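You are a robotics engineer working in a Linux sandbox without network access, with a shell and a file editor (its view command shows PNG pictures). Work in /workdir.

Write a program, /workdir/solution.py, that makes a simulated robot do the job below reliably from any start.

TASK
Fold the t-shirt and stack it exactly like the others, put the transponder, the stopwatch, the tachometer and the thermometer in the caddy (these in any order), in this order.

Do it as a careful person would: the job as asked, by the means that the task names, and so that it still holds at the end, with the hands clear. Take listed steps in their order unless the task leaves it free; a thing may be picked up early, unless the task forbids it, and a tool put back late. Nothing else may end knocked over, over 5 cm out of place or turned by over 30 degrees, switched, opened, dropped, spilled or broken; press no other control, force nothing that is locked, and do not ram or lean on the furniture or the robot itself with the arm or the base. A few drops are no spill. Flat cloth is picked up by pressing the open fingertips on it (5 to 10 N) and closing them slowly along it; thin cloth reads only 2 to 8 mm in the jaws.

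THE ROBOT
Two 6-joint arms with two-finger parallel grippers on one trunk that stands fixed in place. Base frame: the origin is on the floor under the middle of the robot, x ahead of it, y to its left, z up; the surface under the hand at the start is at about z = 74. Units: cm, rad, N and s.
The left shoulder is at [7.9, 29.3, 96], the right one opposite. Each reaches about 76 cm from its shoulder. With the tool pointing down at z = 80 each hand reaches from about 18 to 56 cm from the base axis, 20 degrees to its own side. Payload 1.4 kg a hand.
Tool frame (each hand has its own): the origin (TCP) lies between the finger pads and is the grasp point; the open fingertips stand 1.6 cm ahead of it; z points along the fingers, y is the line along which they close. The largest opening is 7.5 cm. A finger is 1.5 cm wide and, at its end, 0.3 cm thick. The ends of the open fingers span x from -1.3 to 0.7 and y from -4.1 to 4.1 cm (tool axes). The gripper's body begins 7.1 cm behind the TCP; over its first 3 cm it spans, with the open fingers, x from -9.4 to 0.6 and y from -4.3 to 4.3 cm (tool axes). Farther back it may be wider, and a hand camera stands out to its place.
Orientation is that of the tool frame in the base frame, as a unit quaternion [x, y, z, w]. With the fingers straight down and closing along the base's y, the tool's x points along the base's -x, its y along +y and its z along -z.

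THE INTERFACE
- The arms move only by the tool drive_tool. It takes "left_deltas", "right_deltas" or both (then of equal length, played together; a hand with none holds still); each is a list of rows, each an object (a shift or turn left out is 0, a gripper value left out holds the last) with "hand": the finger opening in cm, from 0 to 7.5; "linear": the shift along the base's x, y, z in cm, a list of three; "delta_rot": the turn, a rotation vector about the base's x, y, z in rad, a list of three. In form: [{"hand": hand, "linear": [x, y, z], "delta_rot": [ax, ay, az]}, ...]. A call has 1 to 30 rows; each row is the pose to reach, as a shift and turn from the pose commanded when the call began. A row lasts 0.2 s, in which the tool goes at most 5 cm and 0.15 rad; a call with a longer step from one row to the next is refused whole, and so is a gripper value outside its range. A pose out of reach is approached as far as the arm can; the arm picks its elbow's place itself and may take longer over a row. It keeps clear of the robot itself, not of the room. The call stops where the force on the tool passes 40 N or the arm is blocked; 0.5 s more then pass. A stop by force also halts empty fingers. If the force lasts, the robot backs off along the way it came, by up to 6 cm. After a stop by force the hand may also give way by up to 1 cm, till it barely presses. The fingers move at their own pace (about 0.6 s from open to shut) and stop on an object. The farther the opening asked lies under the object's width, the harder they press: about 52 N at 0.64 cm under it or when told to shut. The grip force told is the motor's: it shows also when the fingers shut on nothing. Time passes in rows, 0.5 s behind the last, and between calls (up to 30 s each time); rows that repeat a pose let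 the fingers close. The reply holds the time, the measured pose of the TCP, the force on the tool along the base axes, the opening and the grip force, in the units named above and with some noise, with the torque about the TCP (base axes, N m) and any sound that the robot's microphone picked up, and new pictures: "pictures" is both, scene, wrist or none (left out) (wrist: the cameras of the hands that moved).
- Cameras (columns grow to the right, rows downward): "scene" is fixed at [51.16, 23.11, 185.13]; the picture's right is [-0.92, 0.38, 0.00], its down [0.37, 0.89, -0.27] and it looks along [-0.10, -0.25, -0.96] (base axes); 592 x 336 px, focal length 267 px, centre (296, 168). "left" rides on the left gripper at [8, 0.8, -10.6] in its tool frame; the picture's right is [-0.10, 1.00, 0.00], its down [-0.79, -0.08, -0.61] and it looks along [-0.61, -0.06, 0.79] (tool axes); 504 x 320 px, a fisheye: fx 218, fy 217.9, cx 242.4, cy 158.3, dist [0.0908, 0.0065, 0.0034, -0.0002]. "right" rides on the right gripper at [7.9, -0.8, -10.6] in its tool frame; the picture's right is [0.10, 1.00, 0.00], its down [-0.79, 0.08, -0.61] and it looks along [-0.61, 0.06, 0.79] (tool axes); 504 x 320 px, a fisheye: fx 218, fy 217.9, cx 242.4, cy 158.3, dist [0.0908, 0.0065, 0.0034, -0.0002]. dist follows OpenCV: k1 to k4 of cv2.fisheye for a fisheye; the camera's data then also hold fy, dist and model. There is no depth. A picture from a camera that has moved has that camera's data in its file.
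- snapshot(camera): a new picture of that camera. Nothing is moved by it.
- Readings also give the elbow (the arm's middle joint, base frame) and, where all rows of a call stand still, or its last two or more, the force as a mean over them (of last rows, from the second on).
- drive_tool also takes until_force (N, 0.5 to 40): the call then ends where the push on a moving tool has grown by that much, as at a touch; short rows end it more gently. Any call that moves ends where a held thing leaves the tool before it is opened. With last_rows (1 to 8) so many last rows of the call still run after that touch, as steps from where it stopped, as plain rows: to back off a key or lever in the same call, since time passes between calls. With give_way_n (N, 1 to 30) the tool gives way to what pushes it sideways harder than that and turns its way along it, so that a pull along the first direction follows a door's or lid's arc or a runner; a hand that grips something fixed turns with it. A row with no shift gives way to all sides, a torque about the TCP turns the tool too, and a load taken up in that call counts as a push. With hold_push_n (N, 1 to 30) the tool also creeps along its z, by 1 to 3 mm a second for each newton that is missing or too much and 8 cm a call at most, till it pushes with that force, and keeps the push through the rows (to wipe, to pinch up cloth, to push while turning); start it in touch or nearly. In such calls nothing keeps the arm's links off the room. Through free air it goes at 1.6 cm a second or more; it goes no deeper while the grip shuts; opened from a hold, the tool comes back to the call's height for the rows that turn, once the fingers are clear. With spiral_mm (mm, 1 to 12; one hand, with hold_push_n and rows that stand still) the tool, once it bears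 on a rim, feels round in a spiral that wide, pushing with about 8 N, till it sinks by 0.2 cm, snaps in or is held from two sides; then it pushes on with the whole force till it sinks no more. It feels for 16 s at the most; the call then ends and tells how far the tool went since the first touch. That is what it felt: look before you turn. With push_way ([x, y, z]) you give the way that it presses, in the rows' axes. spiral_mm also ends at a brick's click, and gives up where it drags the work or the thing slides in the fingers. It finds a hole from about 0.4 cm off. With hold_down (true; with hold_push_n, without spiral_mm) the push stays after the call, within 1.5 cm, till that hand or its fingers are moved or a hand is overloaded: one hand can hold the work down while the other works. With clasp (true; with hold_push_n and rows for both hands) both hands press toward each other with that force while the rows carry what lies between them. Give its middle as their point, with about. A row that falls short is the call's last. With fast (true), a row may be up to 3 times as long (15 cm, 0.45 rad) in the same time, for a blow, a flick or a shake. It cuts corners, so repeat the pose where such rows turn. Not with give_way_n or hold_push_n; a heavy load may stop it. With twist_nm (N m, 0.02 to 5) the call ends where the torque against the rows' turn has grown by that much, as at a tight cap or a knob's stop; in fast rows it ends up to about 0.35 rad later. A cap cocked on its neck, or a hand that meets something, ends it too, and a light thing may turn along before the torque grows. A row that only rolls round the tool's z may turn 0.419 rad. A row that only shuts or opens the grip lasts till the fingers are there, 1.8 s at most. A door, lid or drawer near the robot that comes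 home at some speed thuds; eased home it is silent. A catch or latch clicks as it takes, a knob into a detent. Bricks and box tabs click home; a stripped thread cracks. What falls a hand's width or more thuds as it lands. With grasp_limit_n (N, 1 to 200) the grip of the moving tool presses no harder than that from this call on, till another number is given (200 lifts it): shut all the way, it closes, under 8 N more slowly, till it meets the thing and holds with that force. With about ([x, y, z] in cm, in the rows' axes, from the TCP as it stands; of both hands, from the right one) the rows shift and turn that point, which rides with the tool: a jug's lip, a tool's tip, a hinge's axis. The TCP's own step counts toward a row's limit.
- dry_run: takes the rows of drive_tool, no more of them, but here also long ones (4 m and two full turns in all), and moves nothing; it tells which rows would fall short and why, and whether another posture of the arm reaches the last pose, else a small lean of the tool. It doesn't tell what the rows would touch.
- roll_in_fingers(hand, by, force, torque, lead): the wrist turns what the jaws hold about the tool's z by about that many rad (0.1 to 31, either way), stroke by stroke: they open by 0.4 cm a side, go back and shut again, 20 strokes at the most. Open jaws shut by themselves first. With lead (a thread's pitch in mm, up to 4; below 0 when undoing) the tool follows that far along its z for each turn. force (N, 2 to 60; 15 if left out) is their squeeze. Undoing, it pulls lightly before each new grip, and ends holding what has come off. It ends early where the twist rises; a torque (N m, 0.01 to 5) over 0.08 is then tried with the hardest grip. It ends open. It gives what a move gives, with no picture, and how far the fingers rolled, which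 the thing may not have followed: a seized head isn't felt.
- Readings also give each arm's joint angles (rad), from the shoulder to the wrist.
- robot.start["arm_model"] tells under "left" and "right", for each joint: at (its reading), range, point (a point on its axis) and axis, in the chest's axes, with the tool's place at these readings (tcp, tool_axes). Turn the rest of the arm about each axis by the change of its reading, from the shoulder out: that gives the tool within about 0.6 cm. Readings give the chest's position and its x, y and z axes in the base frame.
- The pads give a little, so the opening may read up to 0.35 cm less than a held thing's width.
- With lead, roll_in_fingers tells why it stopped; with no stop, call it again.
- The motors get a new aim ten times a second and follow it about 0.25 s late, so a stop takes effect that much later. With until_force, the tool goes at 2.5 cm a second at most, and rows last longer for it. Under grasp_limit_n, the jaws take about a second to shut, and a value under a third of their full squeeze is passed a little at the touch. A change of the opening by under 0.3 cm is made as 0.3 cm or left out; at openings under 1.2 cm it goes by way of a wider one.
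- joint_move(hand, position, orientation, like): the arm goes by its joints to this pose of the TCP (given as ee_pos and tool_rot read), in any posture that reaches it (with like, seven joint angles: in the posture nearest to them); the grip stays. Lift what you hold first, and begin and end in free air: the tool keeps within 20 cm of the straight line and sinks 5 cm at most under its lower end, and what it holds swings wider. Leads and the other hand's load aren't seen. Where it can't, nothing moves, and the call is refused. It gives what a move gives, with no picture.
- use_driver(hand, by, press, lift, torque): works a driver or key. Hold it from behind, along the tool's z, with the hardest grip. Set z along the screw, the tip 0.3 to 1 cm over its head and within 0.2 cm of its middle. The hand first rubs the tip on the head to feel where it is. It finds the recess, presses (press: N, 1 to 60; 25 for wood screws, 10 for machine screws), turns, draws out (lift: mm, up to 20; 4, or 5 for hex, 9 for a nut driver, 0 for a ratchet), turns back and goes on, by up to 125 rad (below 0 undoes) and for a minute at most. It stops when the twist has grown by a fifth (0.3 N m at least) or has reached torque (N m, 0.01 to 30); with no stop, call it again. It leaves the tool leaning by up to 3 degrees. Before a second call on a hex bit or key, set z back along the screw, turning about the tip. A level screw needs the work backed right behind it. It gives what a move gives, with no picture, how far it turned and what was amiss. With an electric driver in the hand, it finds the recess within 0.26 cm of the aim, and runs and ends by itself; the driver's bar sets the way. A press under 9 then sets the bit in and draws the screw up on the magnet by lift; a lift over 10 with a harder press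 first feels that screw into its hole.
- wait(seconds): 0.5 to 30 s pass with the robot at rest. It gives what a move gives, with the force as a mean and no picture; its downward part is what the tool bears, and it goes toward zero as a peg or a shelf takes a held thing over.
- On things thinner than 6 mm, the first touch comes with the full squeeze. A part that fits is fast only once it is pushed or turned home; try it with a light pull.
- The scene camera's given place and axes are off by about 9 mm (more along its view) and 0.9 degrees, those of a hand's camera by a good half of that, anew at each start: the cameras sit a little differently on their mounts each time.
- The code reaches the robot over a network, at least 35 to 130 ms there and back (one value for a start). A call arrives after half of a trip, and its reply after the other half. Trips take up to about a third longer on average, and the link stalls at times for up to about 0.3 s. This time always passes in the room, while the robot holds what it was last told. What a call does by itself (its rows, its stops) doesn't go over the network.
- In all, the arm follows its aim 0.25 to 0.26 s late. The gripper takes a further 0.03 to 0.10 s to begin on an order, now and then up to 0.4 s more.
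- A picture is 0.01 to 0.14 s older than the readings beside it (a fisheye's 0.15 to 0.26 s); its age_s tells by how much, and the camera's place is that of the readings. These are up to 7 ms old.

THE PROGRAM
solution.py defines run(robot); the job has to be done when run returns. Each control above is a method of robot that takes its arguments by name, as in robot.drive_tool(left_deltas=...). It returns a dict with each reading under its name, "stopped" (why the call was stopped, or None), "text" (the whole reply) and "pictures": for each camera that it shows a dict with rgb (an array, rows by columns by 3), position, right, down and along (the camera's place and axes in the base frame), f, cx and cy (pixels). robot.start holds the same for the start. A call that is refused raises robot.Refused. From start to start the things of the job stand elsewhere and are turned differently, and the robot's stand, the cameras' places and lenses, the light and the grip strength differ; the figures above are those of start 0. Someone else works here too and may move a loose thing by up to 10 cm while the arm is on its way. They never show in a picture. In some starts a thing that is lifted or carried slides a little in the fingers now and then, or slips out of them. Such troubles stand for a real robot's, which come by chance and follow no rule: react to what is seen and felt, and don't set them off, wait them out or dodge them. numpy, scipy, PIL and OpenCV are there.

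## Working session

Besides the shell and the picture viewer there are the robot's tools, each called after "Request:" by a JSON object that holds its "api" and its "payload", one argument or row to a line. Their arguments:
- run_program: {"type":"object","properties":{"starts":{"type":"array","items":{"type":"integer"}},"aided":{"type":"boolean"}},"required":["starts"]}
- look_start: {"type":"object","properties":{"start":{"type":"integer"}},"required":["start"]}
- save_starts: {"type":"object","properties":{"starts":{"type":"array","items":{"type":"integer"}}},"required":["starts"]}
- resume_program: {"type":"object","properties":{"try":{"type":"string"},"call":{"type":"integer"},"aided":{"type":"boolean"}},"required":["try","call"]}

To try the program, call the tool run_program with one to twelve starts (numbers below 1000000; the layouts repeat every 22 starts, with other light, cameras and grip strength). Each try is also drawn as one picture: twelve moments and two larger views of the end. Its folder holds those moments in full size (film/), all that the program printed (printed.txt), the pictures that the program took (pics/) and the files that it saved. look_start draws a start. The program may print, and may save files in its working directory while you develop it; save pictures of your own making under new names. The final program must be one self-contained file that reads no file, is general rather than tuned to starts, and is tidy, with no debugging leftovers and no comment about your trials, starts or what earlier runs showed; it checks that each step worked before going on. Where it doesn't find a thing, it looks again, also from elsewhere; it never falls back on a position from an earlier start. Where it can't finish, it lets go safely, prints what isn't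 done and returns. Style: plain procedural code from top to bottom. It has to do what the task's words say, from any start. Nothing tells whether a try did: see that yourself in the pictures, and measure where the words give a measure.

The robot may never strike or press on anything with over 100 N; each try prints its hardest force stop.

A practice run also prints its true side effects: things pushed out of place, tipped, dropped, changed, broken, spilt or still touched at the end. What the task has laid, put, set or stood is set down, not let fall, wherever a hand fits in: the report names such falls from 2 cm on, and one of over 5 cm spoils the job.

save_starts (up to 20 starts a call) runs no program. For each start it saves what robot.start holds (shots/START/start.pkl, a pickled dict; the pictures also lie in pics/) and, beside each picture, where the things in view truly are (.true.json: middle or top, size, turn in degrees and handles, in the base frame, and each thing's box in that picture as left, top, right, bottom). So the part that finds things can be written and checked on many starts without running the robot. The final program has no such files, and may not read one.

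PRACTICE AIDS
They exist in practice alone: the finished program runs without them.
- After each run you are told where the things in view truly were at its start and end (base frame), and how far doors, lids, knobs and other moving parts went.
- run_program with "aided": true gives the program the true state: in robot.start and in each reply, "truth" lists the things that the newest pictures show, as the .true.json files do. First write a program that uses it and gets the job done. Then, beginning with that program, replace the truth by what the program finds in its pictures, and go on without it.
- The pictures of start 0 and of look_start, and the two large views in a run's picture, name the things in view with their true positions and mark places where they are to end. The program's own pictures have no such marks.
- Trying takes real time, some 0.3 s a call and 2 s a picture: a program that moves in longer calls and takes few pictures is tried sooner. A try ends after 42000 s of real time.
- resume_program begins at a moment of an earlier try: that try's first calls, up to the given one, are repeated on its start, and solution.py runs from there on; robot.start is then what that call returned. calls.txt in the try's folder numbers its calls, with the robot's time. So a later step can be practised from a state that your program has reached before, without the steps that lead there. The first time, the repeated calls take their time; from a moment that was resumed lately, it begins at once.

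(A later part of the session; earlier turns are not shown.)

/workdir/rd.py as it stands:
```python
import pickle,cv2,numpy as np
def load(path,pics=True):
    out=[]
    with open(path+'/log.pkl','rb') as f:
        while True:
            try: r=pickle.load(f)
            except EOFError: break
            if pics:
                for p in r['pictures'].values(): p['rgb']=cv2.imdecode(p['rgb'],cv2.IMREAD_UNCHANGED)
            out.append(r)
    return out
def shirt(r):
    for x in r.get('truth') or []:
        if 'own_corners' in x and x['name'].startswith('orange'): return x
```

Request:
{"api": "run_program", "payload": {
  "starts": [0,1,2,3,4,5,6,7,8,9,10,11],
  "aided": true
}}

```text
start 0: the program ran to its end; ended at 215 s after 163 calls; force stops 0; side effects: none; picture: runs/017_start0/film.png
truly, at the start (base frame, cm): orange club t-shirt middle [44.0, 0.3, 77.7], its own corners (two of the hem, then the upper outer ends) [[45.2, -6.5, 74.2], [42.2, -2.1, 74.2], [43.0, 11.3, 74.1], [50.3, -1.1, 74.5]], the middle of its top edge [44.7, 3.7, 79.8], 16% lying open; transponder middle [40.1, 29.0, 74.8], turned -88.0 degrees; race caddy top [28.2, 36.7, 74.4], turned -90.0 degrees; stopwatch middle [51.9, 40.1, 74.8], turned 148.0 degrees; tachometer middle [40.3, 39.9, 74.9], turned 169.0 degrees; thermometer middle [63.9, 26.0, 74.9], turned -144.0 degrees; caddy middle [28.2, 36.7, 75.7], turned -90.0 degrees; folded club t-shirt middle [30.4, -32.9, 77.1], turned -83.0 degrees; folded club t-shirt middle [30.7, -33.3, 75.0], turned -85.0 degrees
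truly, at the end (base frame, cm): orange club t-shirt middle [39.9, 1.8, 74.6], its own corners (two of the hem, then the upper outer ends) [[59.0, -18.0, 74.6], [62.7, 14.9, 74.4], [27.4, 28.0, 75.2], [30.6, -21.9, 75.8]], the middle of its top edge [39.6, 4.2, 74.6], 71% lying open; transponder middle [46.0, 34.2, 74.8], turned 6.0 degrees; race caddy top [28.2, 36.7, 74.4], turned -90.0 degrees; stopwatch middle [51.9, 40.1, 74.8], turned 148.0 degrees; tachometer middle [40.3, 39.9, 74.9], turned 169.0 degrees; thermometer middle [60.3, 34.2, 74.9], turned -86.0 degrees; folded club t-shirt middle [30.4, -32.9, 77.1], turned -83.0 degrees; folded club t-shirt middle [30.7, -33.3, 75.0], turned -85.0 degrees; caddy middle [28.2, 36.7, 75.7], turned -90.0 degrees
Not done: time

start 1: the program ran to its end; ended at 438 s after 306 calls; force stops 0; side effects: none; picture: runs/017_start1/film.png
truly, at the start (base frame, cm): orange club t-shirt middle [42.1, -4.5, 77.5], its own corners (two of the hem, then the upper outer ends) [[50.2, -5.0, 74.2], [42.6, -6.8, 74.1], [40.4, 5.3, 74.1], [48.2, -11.8, 74.3]], the middle of its top edge [33.0, 0.8, 74.1], 17% lying open; transponder middle [51.3, 25.2, 74.8], turned -5.0 degrees; race caddy top [28.2, 31.7, 74.4], turned -90.0 degrees; stopwatch middle [44.9, 30.3, 74.8], turned 82.0 degrees; tachometer middle [53.6, 36.7, 74.9], turned -153.0 degrees; thermometer middle [60.6, 24.1, 74.9], turned 121.0 degrees; caddy middle [28.2, 31.7, 75.7], turned -90.0 degrees; folded club t-shirt middle [28.9, -39.5, 77.1], turned -89.0 degrees; folded club t-shirt middle [28.7, -40.3, 75.0], turned -92.0 degrees
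truly, at the end (base frame, cm): orange club t-shirt middle [30.5, -41.2, 79.5], its own corners (two of the hem, then the upper outer ends) [[40.3, -31.9, 78.5], [38.0, -50.9, 77.1], [33.0, -50.9, 79.4], [36.5, -31.5, 79.4]], the middle of its top edge [42.0, -43.7, 75.3], 30% lying open; transponder middle [31.1, 28.4, 75.2], turned 86.0 degrees; race caddy top [28.1, 32.5, 74.4], turned -90.0 degrees; stopwatch middle [25.3, 29.1, 75.2], turned 172.0 degrees; tachometer middle [24.8, 35.3, 75.3], turned -4.0 degrees; thermometer middle [31.1, 34.3, 75.3], turned 176.0 degrees; caddy middle [28.1, 32.5, 75.7], turned -90.0 degrees; folded club t-shirt middle [28.9, -39.5, 77.1], turned -89.0 degrees; folded club t-shirt middle [28.7, -40.3, 75.0], turned -92.0 degrees
truly, parts that move: bit case lid turns from 0 (shut) to 180 (open) degrees: 180 at the start, 180 to 180 on the way, 180 at the end

start 2: the program ran to its end; ended at 249 s after 166 calls; force stops 0; side effects: none; picture: runs/017_start2/film.png
truly, at the start (base frame, cm): orange club t-shirt middle [43.9, 2.5, 77.5], its own corners (two of the hem, then the upper outer ends) [[35.8, 2.9, 74.2], [43.4, 4.8, 74.1], [45.6, -7.3, 74.1], [37.8, 9.8, 74.3]], the middle of its top edge [53.0, -2.8, 74.1], 17% lying open; transponder middle [43.2, 30.4, 74.8], turned -109.0 degrees; race caddy top [28.2, 36.7, 74.4], turned -90.0 degrees; stopwatch middle [44.0, 40.7, 74.8], turned -36.0 degrees; tachometer middle [52.8, 39.0, 74.9], turned -1.0 degrees; thermometer middle [61.3, 30.1, 74.9], turned 45.0 degrees; caddy middle [28.2, 36.7, 75.7], turned -90.0 degrees; folded club t-shirt middle [29.7, -37.7, 77.1], turned -92.0 degrees; folded club t-shirt middle [29.4,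 -38.7, 75.0], turned -94.0 degrees
truly, at the end (base frame, cm): orange club t-shirt middle [44.6, -1.2, 74.4], its own corners (two of the hem, then the upper outer ends) [[27.6, 22.2, 75.0], [59.8, 23.2, 74.2], [70.1, -13.8, 74.8], [18.6, -11.6, 74.5]], the middle of its top edge [43.7, -22.6, 74.2], 93% lying open; transponder middle [43.2, 30.4, 74.8], turned -109.0 degrees; race caddy top [28.2, 36.7, 74.4], turned -90.0 degrees; stopwatch middle [44.0, 40.7, 74.8], turned -36.0 degrees; tachometer middle [52.8, 39.0, 74.9], turned -1.0 degrees; thermometer middle [60.3, 31.8, 74.9], turned 92.0 degrees; folded club t-shirt middle [29.7, -37.7, 77.1], turned -92.0 degrees; folded club t-shirt middle [29.4, -38.7, 75.0], turned -94.0 degrees; caddy middle [28.2, 36.7, 75.7], turned -90.0 degrees; bit case lid middle [22.9, -76.0, 76.4], turned to 180.0 degrees (shut 0.0, open 180.0)
truly, parts that move: bit case lid turns from 0 (shut) to 180 (open) degrees: 180 at the start, 180 to 180 on the way, 180 at the end
Not done: time

start 3: the program ran to its end; ended at 365 s after 219 calls; force stops 0; side effects: club tee is still touched; picture: runs/017_start3/film.png
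truly, at the start (base frame, cm): orange club t-shirt middle [44.0, 5.3, 77.7], its own corners (two of the hem, then the upper outer ends) [[45.2, -1.5, 74.2], [42.2, 2.9, 74.2], [43.0, 16.3, 74.1], [50.3, 3.9, 74.5]], the middle of its top edge [44.7, 8.7, 79.8], 16% lying open; transponder middle [44.0, 33.5, 74.8], turned -105.0 degrees; race caddy top [28.2, 41.7, 74.4], turned -90.0 degrees; stopwatch middle [55.4, 50.1, 74.8], turned -87.0 degrees; tachometer middle [51.2, 43.2, 74.9], turned 72.0 degrees; thermometer middle [59.4, 32.2, 74.9], turned -13.0 degrees; caddy middle [28.2, 41.7, 75.7], turned -90.0 degrees; folded club t-shirt middle [30.1, -32.8, 77.1], turned -89.0 degrees; folded club t-shirt middle [29.9, -33.6, 75.0], turned -91.0 degrees
truly, at the end (base frame, cm): orange club t-shirt middle [44.0, 9.2, 75.1], its own corners (two of the hem, then the upper outer ends) [[52.9, -15.3, 74.2], [43.2, -13.1, 75.8], [34.9, 22.8, 77.7], [51.8, 16.4, 77.5]], the middle of its top edge [42.7, 30.8, 74.2], 49% lying open; transponder middle [44.4, 36.9, 74.8], turned -169.0 degrees; race caddy top [28.2, 41.7, 74.4], turned -90.0 degrees; stopwatch middle [55.4, 50.1, 74.8], turned -87.0 degrees; tachometer middle [51.2, 43.2, 74.9], turned 72.0 degrees; thermometer middle [43.1, 49.3, 74.9], turned 118.0 degrees; washing basket middle [62.4, -29.2, 78.2], turned -10.0 degrees; folded club t-shirt middle [30.1, -32.8, 77.1], turned -89.0 degrees; folded club t-shirt middle [29.9, -33.6, 75.0], turned -91.0 degrees
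truly, parts that move: bit case lid turns from 0 (shut) to 180 (open) degrees: 180 at the start, 180 to 180 on the way, 180 at the end
Not done: time

start 4: the program ran to its end; ended at 256 s after 187 calls; force stops 0; side effects: none; picture: runs/017_start4/film.png
truly, at the start (base frame, cm): orange club t-shirt middle [44.0, -4.7, 77.7], its own corners (two of the hem, then the upper outer ends) [[45.2, -11.5, 74.2], [42.2, -7.1, 74.2], [43.0, 6.3, 74.1], [50.3, -6.1, 74.5]], the middle of its top edge [44.7, -1.3, 79.8], 16% lying open; transponder middle [64.3, 21.9, 74.8], turned -147.0 degrees; race caddy top [28.2, 31.7, 74.4], turned -90.0 degrees; stopwatch middle [55.1, 39.6, 74.8], turned -80.0 degrees; tachometer middle [42.2, 31.2, 74.9], turned -6.0 degrees; thermometer middle [48.8, 25.7, 74.9], turned -32.0 degrees; caddy middle [28.2, 31.7, 75.7], turned -90.0 degrees; folded club t-shirt middle [30.1, -42.8, 77.1], turned -89.0 degrees; folded club t-shirt middle [29.9, -43.6, 75.0], turned -91.0 degrees
truly, at the end (base frame, cm): orange club t-shirt middle [43.6, 1.7, 74.6], its own corners (two of the hem, then the upper outer ends) [[59.0, -23.1, 74.2], [26.0, -20.5, 74.8], [19.5, 16.5, 74.1], [64.5, 8.5, 74.1]], the middle of its top edge [46.0, 20.2, 74.1], 88% lying open; transponder middle [56.4, 26.4, 74.8], turned 176.0 degrees; race caddy top [28.2, 31.7, 74.4], turned -90.0 degrees; stopwatch middle [55.1, 39.6, 74.8], turned -80.0 degrees; tachometer middle [42.2, 31.2, 74.9], turned -6.0 degrees; thermometer middle [50.1, 26.5, 74.9], turned -94.0 degrees; folded club t-shirt middle [30.1, -42.8, 77.1], turned -89.0 degrees; caddy middle [28.2, 31.7, 75.7], turned -90.0 degrees; folded club t-shirt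 middle [29.9, -43.6, 75.0], turned -91.0 degrees; bit case lid middle [22.9, -81.0, 76.4], turned to 180.0 degrees (shut 0.0, open 180.0)
truly, parts that move: bit case lid turns from 0 (shut) to 180 (open) degrees: 180 at the start, 180 to 180 on the way, 180 at the end
Not done: time

start 5: the program ran to its end; ended at 475 s after 355 calls; force stops 0; side effects: race caddy was pushed out of place; picture: runs/017_start5/film.png
truly, at the start (base frame, cm): orange club t-shirt middle [47.0, 7.7, 77.7], its own corners (two of the hem, then the upper outer ends) [[45.8, 14.5, 74.2], [48.8, 10.0, 74.2], [48.0, -3.3, 74.1], [40.7, 9.1, 74.5]], the middle of its top edge [46.3, 4.3, 79.8], 17% lying open; transponder middle [46.2, 33.2, 74.8], turned -71.0 degrees; race caddy top [33.2, 41.7, 74.4], turned -90.0 degrees; stopwatch middle [59.9, 41.8, 74.8], turned 97.0 degrees; tachometer middle [47.4, 55.3, 74.9], turned 98.0 degrees; thermometer middle [57.7, 32.3, 74.9], turned -62.0 degrees; caddy middle [33.2, 41.7, 75.7], turned -90.0 degrees; folded club t-shirt middle [37.8, -32.0, 77.1], turned -87.0 degrees; folded club t-shirt middle [37.7, -32.6, 75.0], turned -90.0 degrees
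truly, at the end (base frame, cm): orange club t-shirt middle [43.9, -33.5, 80.7], its own corners (two of the hem, then the upper outer ends) [[39.9, -26.4, 81.9], [44.8, -40.6, 83.0], [45.2, -38.0, 78.7], [48.7, -32.0, 82.8]], the middle of its top edge [38.4, -35.8, 81.4], 16% lying open; transponder middle [54.5, 43.6, 74.8], turned -54.0 degrees; race caddy top [41.7, 48.2, 74.4], turned -112.0 degrees; stopwatch middle [37.9, 46.6, 75.2], turned 156.0 degrees; tachometer middle [48.0, 50.6, 77.9], turned 111.0 degrees; thermometer middle [47.2, 48.3, 75.3], turned -43.0 degrees; folded club t-shirt middle [37.8, -32.0, 77.1], turned -87.0 degrees; folded club t-shirt middle [37.7, -32.6, 75.0], turned -90.0 degrees
truly, parts that move: bit case lid turns from 0 (shut) to 180 (open) degrees: 180 at the start, 180 to 180 on the way, 180 at the end
Not done: time

start 6: the program ran to its end; ended at 241 s after 183 calls; force stops 0; side effects: none; picture: runs/017_start6/film.png
truly, at the start (base frame, cm): orange club t-shirt middle [44.0, 0.3, 77.7], its own corners (two of the hem, then the upper outer ends) [[45.2, -6.5, 74.2], [42.2, -2.1, 74.2], [43.0, 11.3, 74.1], [50.3, -1.1, 74.5]], the middle of its top edge [44.7, 3.7, 79.8], 16% lying open; transponder middle [43.4, 28.9, 74.8], turned 20.0 degrees; race caddy top [28.2, 36.7, 74.4], turned -90.0 degrees; stopwatch middle [53.9, 34.3, 74.8], turned 107.0 degrees; tachometer middle [62.2, 32.8, 74.9], turned -78.0 degrees; thermometer middle [51.7, 26.2, 74.9], turned 130.0 degrees; caddy middle [28.2, 36.7, 75.7], turned -90.0 degrees; folded club t-shirt middle [32.0, -37.2, 77.1], turned -94.0 degrees; folded club t-shirt middle [31.7, -38.4, 75.0], turned -96.0 degrees
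truly, at the end (base frame, cm): orange club t-shirt middle [44.7, 1.5, 74.7], its own corners (two of the hem, then the upper outer ends) [[30.9, 26.2, 74.2], [60.1, 20.2, 75.1], [68.9, -7.9, 74.3], [29.1, -8.7, 74.2]], the middle of its top edge [43.8, -19.7, 74.2], 84% lying open; transponder middle [51.0, 44.1, 74.8], turned 16.0 degrees; race caddy top [28.2, 36.7, 74.4], turned -90.0 degrees; stopwatch middle [53.9, 34.3, 74.8], turned 107.0 degrees; tachometer middle [62.2, 32.8, 74.9], turned -78.0 degrees; thermometer middle [43.6, 37.8, 74.9], turned 102.0 degrees; caddy middle [28.2, 36.7, 75.7], turned -90.0 degrees; folded club t-shirt middle [32.0, -37.2, 77.1], turned -94.0 degrees; folded club t-shirt middle [31.7, -38.4, 75.0], turned -96.0 degrees; bit case lid middle [22.9, -76.0, 76.4], turned to 180.0 degrees (shut 0.0, open 180.0)
truly, parts that move: bit case lid turns from 0 (shut) to 180 (open) degrees: 180 at the start, 180 to 180 on the way, 180 at the end
Not done: time

start 7: the program ran to its end; ended at 408 s after 272 calls; force stops 0; side effects: none; picture: runs/017_start7/film.png
truly, at the start (base frame, cm): orange club t-shirt middle [44.0, 5.3, 77.7], its own corners (two of the hem, then the upper outer ends) [[45.2, -1.5, 74.2], [42.2, 3.0, 74.2], [43.0, 16.3, 74.1], [50.3, 3.9, 74.5]], the middle of its top edge [44.7, 8.7, 79.8], 16% lying open; transponder middle [41.6, 33.4, 74.8], turned -40.0 degrees; race caddy top [28.2, 41.7, 74.4], turned -90.0 degrees; stopwatch middle [50.6, 48.0, 74.8], turned 93.0 degrees; tachometer middle [49.7, 37.9, 74.9], turned -80.0 degrees; thermometer middle [53.9, 29.7, 74.9], turned 82.0 degrees; caddy middle [28.2, 41.7, 75.7], turned -90.0 degrees; folded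 club t-shirt middle [30.0, -32.2, 77.1], turned -88.0 degrees; folded club t-shirt middle [29.7, -33.0, 75.0], turned -91.0 degrees
truly, at the end (base frame, cm): orange club t-shirt middle [29.3, -30.1, 79.7], its own corners (two of the hem, then the upper outer ends) [[43.1, -17.3, 75.1], [36.0, -24.6, 78.3], [26.5, -37.2, 79.9], [23.7, -28.8, 78.9]], the middle of its top edge [36.7, -30.3, 81.4], 23% lying open; transponder middle [42.4, 49.0, 74.8], turned 20.0 degrees; race caddy top [28.5, 41.7, 74.4], turned -90.0 degrees; stopwatch middle [25.8, 37.4, 75.2], turned -178.0 degrees; tachometer middle [49.7, 37.9, 74.9], turned -80.0 degrees; thermometer middle [31.8, 42.3, 75.3], turned 177.0 degrees; folded club t-shirt middle [30.0, -32.2, 77.1], turned -88.0 degrees; folded club t-shirt middle [29.7, -33.0, 75.0], turned -91.0 degrees; caddy middle [28.5, 41.7, 75.7], turned -90.0 degrees
truly, parts that move: bit case lid turns from 0 (shut) to 180 (open) degrees: 180 at the start, 180 to 180 on the way, 180 at the end
Not done: time

start 8: the program ran to its end; ended at 438 s after 327 calls; force stops 0; side effects: none; picture: runs/017_start8/film.png
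truly, at the start (base frame, cm): orange club t-shirt middle [42.0, -2.3, 77.7], its own corners (two of the hem, then the upper outer ends) [[40.8, 4.5, 74.2], [43.8, 0.0, 74.2], [43.0, -13.3, 74.1], [35.7, -0.9, 74.5]], the middle of its top edge [41.3, -5.7, 79.8], 17% lying open; transponder middle [53.3, 21.9, 74.8], turned 101.0 degrees; race caddy top [28.2, 31.7, 74.4], turned -90.0 degrees; stopwatch middle [47.3, 41.0, 74.8], turned -34.0 degrees; tachometer middle [47.1, 32.0, 74.9], turned 1.0 degrees; thermometer middle [62.6, 22.6, 74.9], turned 158.0 degrees; caddy middle [28.2, 31.7, 75.7], turned -90.0 degrees; folded club t-shirt middle [29.0, -42.2, 77.1], turned -88.0 degrees; folded club t-shirt middle [28.8, -43.0, 75.0], turned -91.0 degrees
truly, at the end (base frame, cm): orange club t-shirt middle [26.8, -37.7, 81.4], its own corners (two of the hem, then the upper outer ends) [[38.3, -36.6, 78.3], [36.0, -51.0, 78.3], [23.7, -37.7, 79.2], [26.2, -34.6, 83.2]], the middle of its top edge [28.7, -40.9, 84.8], 20% lying open; transponder middle [30.8, 29.1, 75.2], turned -82.0 degrees; race caddy top [28.2, 31.7, 74.4], turned -90.0 degrees; stopwatch middle [25.3, 29.9, 75.2], turned -5.0 degrees; tachometer middle [24.5, 35.0, 76.2], turned -1.0 degrees; thermometer middle [30.7, 34.3, 75.3], turned 8.0 degrees; caddy middle [28.2, 31.7, 75.7], turned -90.0 degrees; folded club t-shirt middle [29.0, -42.2, 77.1], turned -88.0 degrees; folded club t-shirt middle [28.8, -43.0, 75.0], turned -91.0 degrees
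truly, parts that move: bit case lid turns from 0 (shut) to 180 (open) degrees: 180 at the start, 180 to 180 on the way, 180 at the end

start 9: the program ran to its end; ended at 353 s after 244 calls; force stops 1, the hardest at 60 N; side effects: none; picture: runs/017_start9/film.png
truly, at the start (base frame, cm): orange club t-shirt middle [42.0, 7.7, 77.7], its own corners (two of the hem, then the upper outer ends) [[40.8, 14.5, 74.2], [43.8, 10.0, 74.2], [43.0, -3.3, 74.1], [35.7, 9.1, 74.5]], the middle of its top edge [41.3, 4.3, 79.8], 17% lying open; transponder middle [47.8, 36.0, 74.8], turned -71.0 degrees; race caddy top [28.2, 41.7, 74.4], turned -90.0 degrees; stopwatch middle [43.4, 45.5, 74.8], turned -99.0 degrees; tachometer middle [43.8, 53.5, 74.9], turned -145.0 degrees; thermometer middle [61.8, 34.0, 74.9], turned 114.0 degrees; caddy middle [28.2, 41.7, 75.7], turned -90.0 degrees; folded club t-shirt middle [31.1, -33.0, 77.1], turned -91.0 degrees; folded club t-shirt middle [30.8, -33.9, 75.0], turned -93.0 degrees
truly, at the end (base frame, cm): orange club t-shirt middle [29.6, -33.9, 79.5], its own corners (two of the hem, then the upper outer ends) [[34.8, -26.8, 78.4], [34.7, -48.5, 74.4], [33.3, -43.1, 78.4], [34.5, -31.5, 79.4]], the middle of its top edge [43.1, -34.5, 77.8], 31% lying open; transponder middle [47.8, 36.0, 74.8], turned -71.0 degrees; race caddy top [28.2, 41.7, 74.4], turned -90.0 degrees; stopwatch middle [43.4, 45.5, 74.8], turned -99.0 degrees; tachometer middle [43.8, 53.5, 74.9], turned -145.0 degrees; thermometer middle [54.6, 39.0, 74.9], turned 101.0 degrees; folded club t-shirt middle [30.2, -32.6, 77.1], turned -90.0 degrees; folded club t-shirt middle [30.7, -33.9, 75.0], turned -93.0 degrees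; caddy middle [28.2, 41.7, 75.7], turned -90.0 degrees
truly, parts that move: bit case lid turns from 0 (shut) to 180 (open) degrees: 180 at the start, 180 to 180 on the way, 180 at the end
Not done: time

start 10: the program ran to its end; ended at 321 s after 206 calls; force stops 0; side effects: none; picture: runs/017_start10/film.png
truly, at the start (base frame, cm): orange club t-shirt middle [43.9, 12.5, 77.5], its own corners (two of the hem, then the upper outer ends) [[35.8, 12.9, 74.2], [43.4, 14.8, 74.1], [45.6, 2.7, 74.1], [37.8, 19.8, 74.3]], the middle of its top edge [53.0, 7.2, 74.1], 17% lying open; transponder middle [43.1, 40.7, 74.8], turned -5.0 degrees; race caddy top [28.2, 46.7, 74.4], turned -90.0 degrees; stopwatch middle [44.0, 50.7, 74.8], turned -44.0 degrees; tachometer middle [66.4, 47.5, 74.9], turned 44.0 degrees; thermometer middle [52.1, 35.9, 74.9], turned -164.0 degrees; caddy middle [28.2, 46.7, 75.7], turned -90.0 degrees; folded club t-shirt middle [30.6, -21.0, 77.1], turned -87.0 degrees; folded club t-shirt middle [30.6, -21.6, 75.0], turned -89.0 degrees
truly, at the end (base frame, cm): orange club t-shirt middle [30.9, -19.3, 79.4], its own corners (two of the hem, then the upper outer ends) [[42.0, -6.2, 75.2], [39.1, -25.2, 78.3], [28.5, -23.3, 78.6], [32.8, -10.9, 79.1]], the middle of its top edge [41.7, -17.4, 78.9], 28% lying open; transponder middle [51.0, 53.1, 74.8], turned 30.0 degrees; race caddy top [28.2, 46.7, 74.4], turned -90.0 degrees; stopwatch middle [44.0, 50.7, 74.8], turned -44.0 degrees; tachometer middle [66.4, 47.5, 74.9], turned 44.0 degrees; thermometer middle [52.5, 44.8, 74.9], turned -67.0 degrees; folded club t-shirt middle [30.6, -21.0, 77.1], turned -87.0 degrees; folded club t-shirt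 middle [30.6, -21.6, 75.0], turned -89.0 degrees; caddy middle [28.2, 46.7, 75.7], turned -90.0 degrees
truly, parts that move: bit case lid turns from 0 (shut) to 180 (open) degrees: 180 at the start, 180 to 180 on the way, 180 at the end
Not done: time

start 11: the program ran to its end; ended at 413 s after 340 calls; force stops 0; side effects: none; picture: runs/017_start11/film.png
truly, at the start (base frame, cm): orange club t-shirt middle [42.1, -4.5, 77.5], its own corners (two of the hem, then the upper outer ends) [[50.2, -5.0, 74.2], [42.6, -6.8, 74.1], [40.4, 5.3, 74.1], [48.2, -11.8, 74.3]], the middle of its top edge [33.0, 0.8, 74.1], 17% lying open; transponder middle [51.3, 21.9, 74.8], turned 65.0 degrees; race caddy top [28.2, 31.7, 74.4], turned -90.0 degrees; stopwatch middle [69.4, 28.3, 74.8], turned 88.0 degrees; tachometer middle [43.7, 43.1, 74.9], turned 36.0 degrees; thermometer middle [59.5, 22.5, 74.9], turned -110.0 degrees; caddy middle [28.2, 31.7, 75.7], turned -90.0 degrees; folded club t-shirt middle [29.7, -39.5, 77.1], turned -91.0 degrees; folded club t-shirt middle [29.5, -40.5, 75.0], turned -94.0 degrees
truly, at the end (base frame, cm): orange club t-shirt middle [28.3, -38.0, 80.4], its own corners (two of the hem, then the upper outer ends) [[35.6, -37.9, 79.4], [35.4, -47.4, 80.3], [18.4, -40.6, 79.0], [26.9, -31.5, 80.2]], the middle of its top edge [31.3, -38.7, 80.6], 25% lying open; transponder middle [31.6, 28.6, 75.2], turned 89.0 degrees; race caddy top [28.2, 31.8, 74.4], turned -90.0 degrees; stopwatch middle [25.3, 29.0, 75.2], turned 177.0 degrees; tachometer middle [24.9, 35.5, 75.3], turned 180.0 degrees; thermometer middle [31.3, 35.2, 75.3], turned -1.0 degrees; caddy middle [28.2, 31.8, 75.7], turned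 -90.0 degrees; folded club t-shirt middle [29.3, -40.1, 77.1], turned -94.0 degrees; folded club t-shirt middle [29.4, -40.6, 75.0], turned -94.0 degrees
truly, parts that move: bit case lid turns from 0 (shut) to 180 (open) degrees: 180 at the start, 180 to 180 on the way, 180 at the end
```

```bash
cd /workdir; mkdir -p old/017 && cp src/*.py old/017/; cat summ.py view6.py view5.py lg.sh; python summ.py 017 1 0 2 | cut -c1-260
```

```text
import sys,re
# compact flow of a run's log
run=sys.argv[1]
for s in sys.argv[2:]:
    out=[]
    for l in open(f'runs/{run}_start{s}/log.txt'):
        l=l.strip()
        if l.startswith('#'):
            n=l.split()[0]; who=l.split()[3]
            if '!!' in l: out.append(f"{n}!{who.split('/')[-2:]}:"+re.sub(r"; the commanded.*|\(the readings.*|out of reach, approached as far as the arm can|\(1 is at the shoulder\)|[\[\]']","",l.split('!!')[1]))
            last=n; t=l.split()[1:3]
        elif l.startswith('LOOK'): out.append(f"| {last} o{l.split()[-1]}")
        elif l.startswith('MATCH'): w=l.split(); out.append(f"ag{w[5]} A{float(w[7]):.0f}{'U' if w[-1]=='True' else ''}")
        elif l.startswith('LENGTH'): out.append('L'+l.split()[1])
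        elif l.startswith('SIDE'): out.append('SIDE')
        elif l.startswith('FLAT'): w=re.findall(r'[\d.]+',l); out.append('flat'+','.join(f'{float(x):.0f}' for x in w))
        elif l.startswith(('FOLD','STACK')): out.append(l.split()[0])
    print(s,':',' '.join(out),t)
# view6.py run cols scale start:n,n ... calibrated plan views with the pinches that followed
from replay import *
import re,os
ns=program(); globals().update({k:v for k,v in ns.items() if not k.startswith('__')})
def states(run,st):
    f=f'v/st_{run}_{st}.pkl'
    if not os.path.exists(f):
        L=load(f'runs/{run}_start{st}'); last=[r for r in L if 'rig' in r]
        rig=dict(last[-1]['rig']) if last else surveyed(ns,L)[0]; rig.pop('robot',0); rig.pop('reply',0)
        pickle.dump((rig,{r['n']:dict(pic=corrected(r['pictures']['scene'],rig['fixes']['scene']),truth=shirt(r),who=r['who']) for r in L if 'scene' in r['pictures']}),open(f,'wb'))
    return pickle.load(open(f,'rb'))
def canvas(rig,pic,k,z=74.5,mid=None,x0=14,x1=76,w=31):
    mid=rig['middle'] if mid is None else mid
    X,Y=np.meshgrid(np.arange(x1,x0,-1/k),mid+np.arange(w,-w,-1/k),indexing='ij')
    im=np.clip(sample(balanced(pic),project(pic,np.dstack([X,Y,X*0+z])))[...,::-1]*1.3,0,255).astype(np.uint8).copy()
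    return im,lambda p:(int((mid+w-p[1])*k),int((x1-p[0])*k))
def sheet(ims,c):
    ims=ims+[0*ims[0]]*(-len(ims)%c); cv2.imwrite('v/s.png',np.vstack([np.hstack(ims[i:i+c]) for i in range(0,len(ims),c)]))
if __name__=='__main__':
  run=sys.argv[1]; ims=[]
  for a in sys.argv[4:]:
    st,b=a.split(':'); rig,S=states(run,int(st)); txt=open(f'runs/{run}_start{st}/log.txt').read()
    for n in (map(int,b.split(',')) if b else [n for n in S if 'look_at' in S[n]['who']][1:]):
        im,to=canvas(rig,S[n]['pic'],float(sys.argv[3])); t=S[n]['truth']
        if t:
            for c,p in zip('ABCDN',t['own_corners']+[t['neck']]): cv2.circle(im,to(p),2,(255,255,0),-1); cv2.putText(im,c,to(p),0,0.45,(255,255,0))
        m=re.search(r'^PINCH.*',txt[txt.index(f'#{n} '):],re.M)
        for p in re.findall(r'array\(\[ *([-\d.]+) *, *([-\d.]+) *\]\), ([-\d.]+)',m.group(0)) if m else []:
            p=np.array(p,float); cv2.circle(im,to(p),3,(0,255,0),-1); cv2.line(im,to(p),to(p-4.8*level(p[2])),(0,255,0))
        cv2.putText(im,f"{st}#{n}",(3,15),0,0.5,(0,0,0)); ims.append(im)
  sheet(ims,int(sys.argv[2]))
from rd import *
import sys
# view5.py run cols width start:n+cam ...   (cam l r s)
ims=[];L={};W=int(sys.argv[3])
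for a in sys.argv[4:]:
    s,b=a.split(':'); log=L.get(s) or L.setdefault(s,load(f'runs/{sys.argv[1]}_start{s}'))
    for x in b.split(','):
        p=log[int(x[:-1])]['pictures'].get(dict(l='left',r='right',s='scene')[x[-1]])
        if p is None: print('none',s,x); continue
        im=cv2.resize(p['rgb'][:,:,::-1],(W,int(W*.635))); cv2.putText(im,f"{s}:{x}",(3,15),0,0.5,(0,255,255)); ims.append(im)
c=int(sys.argv[2]); ims+=[0*ims[0]]*(-len(ims)%c)
cv2.imwrite('v/s.png',np.vstack([np.hstack(ims[i:i+c]) for i in range(0,len(ims),c)]))
# lg.sh run start from to
awk -v a=$3 -v b=$4 '{if (substr($1,1,1)=="#") n=substr($1,2)+0; if (n>=a && n<=b) print}' runs/$1_start$2/log.txt | grep -v "settle $" | sed 's/real=[0-9]* //; s/fill_caddy\///; s/make_room\///; s/spread_shirt\///; s/; the commanded.*//; s/  */ /g; s/\[ /[/g' | cut -c1-${5:-190}
1 : | #52 o0.17 ag0.15 A262 flat955,1190,1,561 L47.9 | #65 o0.4 ag0.31 A671 flat361,464,25,783 SIDE | #72 o0.76 ag0.39 A1349 flat116,245,0,80 SIDE SIDE SIDE SIDE | #79 o0.85 ag0.64 A1518 flat23,79,0,4 SIDE | #86 o0.93 ag0.84 A1659 flat0,6,0,2 FOLD | #92 o0.72 
0 : | #51 o0.16 ag0.14 A261 flat1006,1260,0,92 L42.4 L44.2 L46.3 | #82 o0.41 ag0.29 A689 flat566,567,14,480 SIDE | #89 o0.51 ag0.23 A856 flat398,531,2,408 L53.6 ['t=None', 'real=5054']
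2 : | #41 o0.17 ag0.16 A273 flat1022,1284,3,230 L54 | #54 o0.51 ag0.22 A836 flat459,650,4,208 SIDE | #61 o0.65 ag0.33 A1140 flat382,487,7,101 SIDE SIDE | #68 o0.69 ag0.29 A1246 flat338,437,56,152 L54 | #81 o0.59 ag0.47 A1026U SIDE SIDE | #88 o0.77 ag0.41 A1387
```

```bash
cd /workdir && python - <<'E'
s=open('summ.py').read()
s=s.replace("elif l.startswith('SIDE'): out.append('SIDE')","elif l.startswith('SIDE') and out[-1]!='S': out.append('S')\n        elif l.startswith('CLEAN') and out[-1]!='m': out.append('m')")
s=s.replace("out.append('flat'+","float(w[0])<100 and out.append('flat'+")
open('summ.py','w').write(s)
E
python summ.py 017 0 1 2 3 4 5 6 7 8 9 10 11 | sed 's/ag0/a/g; s/ o0/ o/g' | cut -c1-1100
```

```text
0 : | #51 o.16 a.14 A261 L42.4 L44.2 L46.3 | #82 o.41 a.29 A689 S | #89 o.51 a.23 A856 L53.6 ['t=None', 'real=5054']
1 : | #52 o.17 a.15 A262 L47.9 | #65 o.4 a.31 A671 S | #72 o.76 a.39 A1349 m S | #79 o.85 a.64 A1518 flat23,79,0,4 m S | #86 o.93 a.84 A1659 flat0,6,0,2 FOLD | #92 o.72 FOLD | #98 o.54 FOLD | #105 o.29 STACK ['t=None', 'real=6114']
2 : | #41 o.17 a.16 A273 L54 | #54 o.51 a.22 A836 S | #61 o.65 a.33 A1140 m S | #68 o.69 a.29 A1246 L54 | #81 o.59 a.47 A1026U m S | #88 o.77 a.41 A1387 flat68,172,0,8 m S | #95 o.86 a.64 A1530 flat14,84,0,6 m S ['t=None', 'real=5016']
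3 : | #52 o.16 a.15 A274 L40.5 L49.9 | #74 o.49 a.42 A858 S | #81 o.73 a.37 A1315 m S | #88 o.73 a.43 A1305 m S | #95 o.7 a.39 A1258 m S | #102 o.84 a.55 A1514 flat1,39,0,14 FOLD | #108 o.67 FOLD | #114 o.55 FOLD | #120 o.48 FOLD #124!['fold_over', 'pinch']: "left hand : row 3 (row 3: the arm cant take that pose from this posture; short by 0.3 cm and 0.07 rad)", right hand : row 3 (row 3: the arm would meet the other arm; short by 0.1 cm and 0.105 rad), the left forearm leant on something, up to 21 N, stopped in row 4 (right hand): the arm was blocked (upper arm on the other arm) #125!['pinch', 'let_go']: right hand : row 1 (row 1: the arm would meet the other arm; short by 0.1 cm and 0.122 rad), the left forearm leant on something, up to 7 N #126!['look_at_shirt', 'withdraw']: "left hand : row 1 (row 1: the arm cant take that pose from this posture; short by 0.2 cm and 0.052 rad)", right hand : row 1 (row 1: the arm would meet the other arm; short by 0.1 cm and 0.14 rad) #127!['look_at_shirt', 'withdraw']: right hand : row 1 (row 1: the arm would meet the other arm; short by 0.1 cm 
4 : #39!['set_aside', 'open_and_rise']: "left hand : row 1 (row 1: the arm cant take that pose from this posture; short by 0.0 cm and 0.052 rad)" | #57 o.16 a.15 A257 L44.7 L54 | #79 o.55 a.23 A954 S | #86 o.71 a.36 A1253U m S #90!['relay', 'glide']: stopped in row 6 (left hand): the arm was blocked | #94 o.78 a.42 A1362 flat65,212,0,43 m S | #101 o.86 a.57 A1513 flat31,53,0,24 m S | #108 o.84 a.55 A1476 flat32,108,0,19 m S ['t=None', 'real=5050']
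5 : | #51 o.17 a.16 A288 L45.9 | #64 o.55 a.42 A968 m S | #71 o.8 a.58 A1435U m S | #78 o.81 a.51 A1460 flat1,81,0,4 m S | #85 o.76 a.46 A1368 flat67,215,0,7 m S | #92 o.88 a.66 A1574 flat9,61,1,7 FOLD | #98 o.74 FOLD #99!['fold_over', 'pinch']: "stopped in row 22 (right hand): the arm was blocked (arm near the robots body) | #105 o.55 FOLD | #111 o.29 STACK #175!['fill_caddy', 'set_down']: the left forearm leant on something, up to 14 N, stopped in row 22 (left hand): the arm was blocked ['t=None', 'real=6547']
6 : | #54 o.16 a.15 A269 L37.8 L45.5 | #76 o.49 a.41 A869 S #77!['relay', 'pinch']: stopped in row 20 (left hand): the arm was blocked | #84 o.5 a.22 A860 L50.5 #92!['take_far_end', 'pinch']: stopped in row 16 (left hand): the arm was blocked | #98 o.51 a.38 A902 S | #105 o.81 a.53 A1464U m S #111!['look_at_shirt', 'withdraw']: stopped in row 14 (left hand): the arm was blocked ['t=None', 'real=5064']
7 : | #51 o.16 a.15 A265 L38.7 L50.1 | #73 o.51 a.33 A886 S | #80 o.87 a.66 A1544U m S | #87 o.89 a.71 A1586 flat0,43,0,10 FOLD | #93 o.71 FOLD | #99 o.52 FOLD | #106 o.51 FOLD | #112 o.21 STACK ['t=None', 'real=6553']
8 : #15!['survey']: stopped in row 9 (left hand): the arm was blocked #40!['overview', 'withdraw']: stopped in row 9 (left hand): the arm was blocked #54!['overview', 'withdraw']: stopped in row 10 (left hand): the arm was blocked | #58 o.17 a.15 A270 L50.3 | #71 o.57 a.44 A1008 m S | #78 o.8 a.55 A1425U m S #84!['look_at_shirt', 'withdraw']: stopped in row 14 (left hand): the arm was blocked | #86 o.75 a.46 A1354 m S | #93 o.86 a.64 A1551 flat46,75,0,21 m S | #100 o.86 a.62 A1539 flat20,48,0,15 m S | #107 o.87 a.71 A1574 flat0,29,0,8 FOLD | #113 o.68 FOLD | #119 o.52 FOLD | #125 o.28 STACK ['t=None', 'real=6190']
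9 : | #39 o.17 a.16 A279 L46.8 | #52 o.58 a.39 A1006 m S | #59 o.79 a.49 A1409U m S | #66 o.82 a.55 A1469 flat23,126,0,7 m S | #73 o.87 a.69 A1566 flat0,34,0,4 FOLD #76!['fold_over', 'pinch']: stopped in row 11 (right hand): the arm was blocked (hand on something outside) | #79 o.87 FOLD #83!['fold_over', 'pinch']: stopped in row 5 (right hand): the arm was blocked (hand on something outside) | #86 o.87 | #88 o.87 a.69 A1568 flat2,50,0,4 FOLD | #95 o.87 FOLD #96!['fold_over', 'pinch']: stopped in row 21 (right hand): the arm was blocked (hand on something outside) | #99 o.87 | #101 o.87 a.7 A1580 flat1,41,0,4 FOLD | #105 o.89 FOLD #106!['fold_over', 'pinch']: stopped in row 22 (right hand): the force on the tool passed its limit at 60 N  | #109 o.89 | #111 o.89 a.71 A1590 flat0,31,0,5 FOLD | #117 o.67 FOLD | #123 o.51 FOLD | #129 o.28 STACK ['t=None', 'real=6545']
10 : | #51 o.17 a.15 A253 L52.6 | #64 o.62 a.44 A1089U m S | #71 o.74 a.46 A1323 m S | #78 o.87 a.64 A1539 flat81,97,0,64 m S | #85 o.91 a.74 A1624 flat5,17,0,46 FOLD | #91 o.65 FOLD | #97 o.48 FOLD #102!['fold_over', 'let_go']: right hand : row 4 (row 4: the arm is stretched; short by 0.3 cm and 0.052 rad) #103!['fold_over', 'let_go']: right hand : row 1 (row 1: the arm is stretched; short by 0.3 cm and 0.035 rad) #104!['fold_over', 'let_go']: right hand : row 1 (row 1: the arm is stretched; short by 0.5 cm and 0.052 rad) #105!['fold_over', 'let_go']: right hand : row 1 (row 1: the arm is stretched; short by 0.5 cm and 0.035 rad) | #108 o.24 STACK ['t=None', 'real=6643']
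11 : | #56 o.17 a.16 A268 L44.8 L54 | #78 o.59 a.5 A1052 m S | #85 o.89 a.76 A1626 flat4,14,0,12 FOLD | #91 o.72 FOLD | #97 o.51 FOLD | #103 o.27 STACK ['t=None', 'real=5658']
```

```bash
cd /workdir && python view6.py 017 8 3.7 1:86,92,98,105 5:92,98,105,111 8:107,113,119,125 9:111,117,123,129 11:85,91,97,103 10:85,91,97,108 7:87,93,99,106 7:112 3:108,114,120
```

```text
(no output)
```

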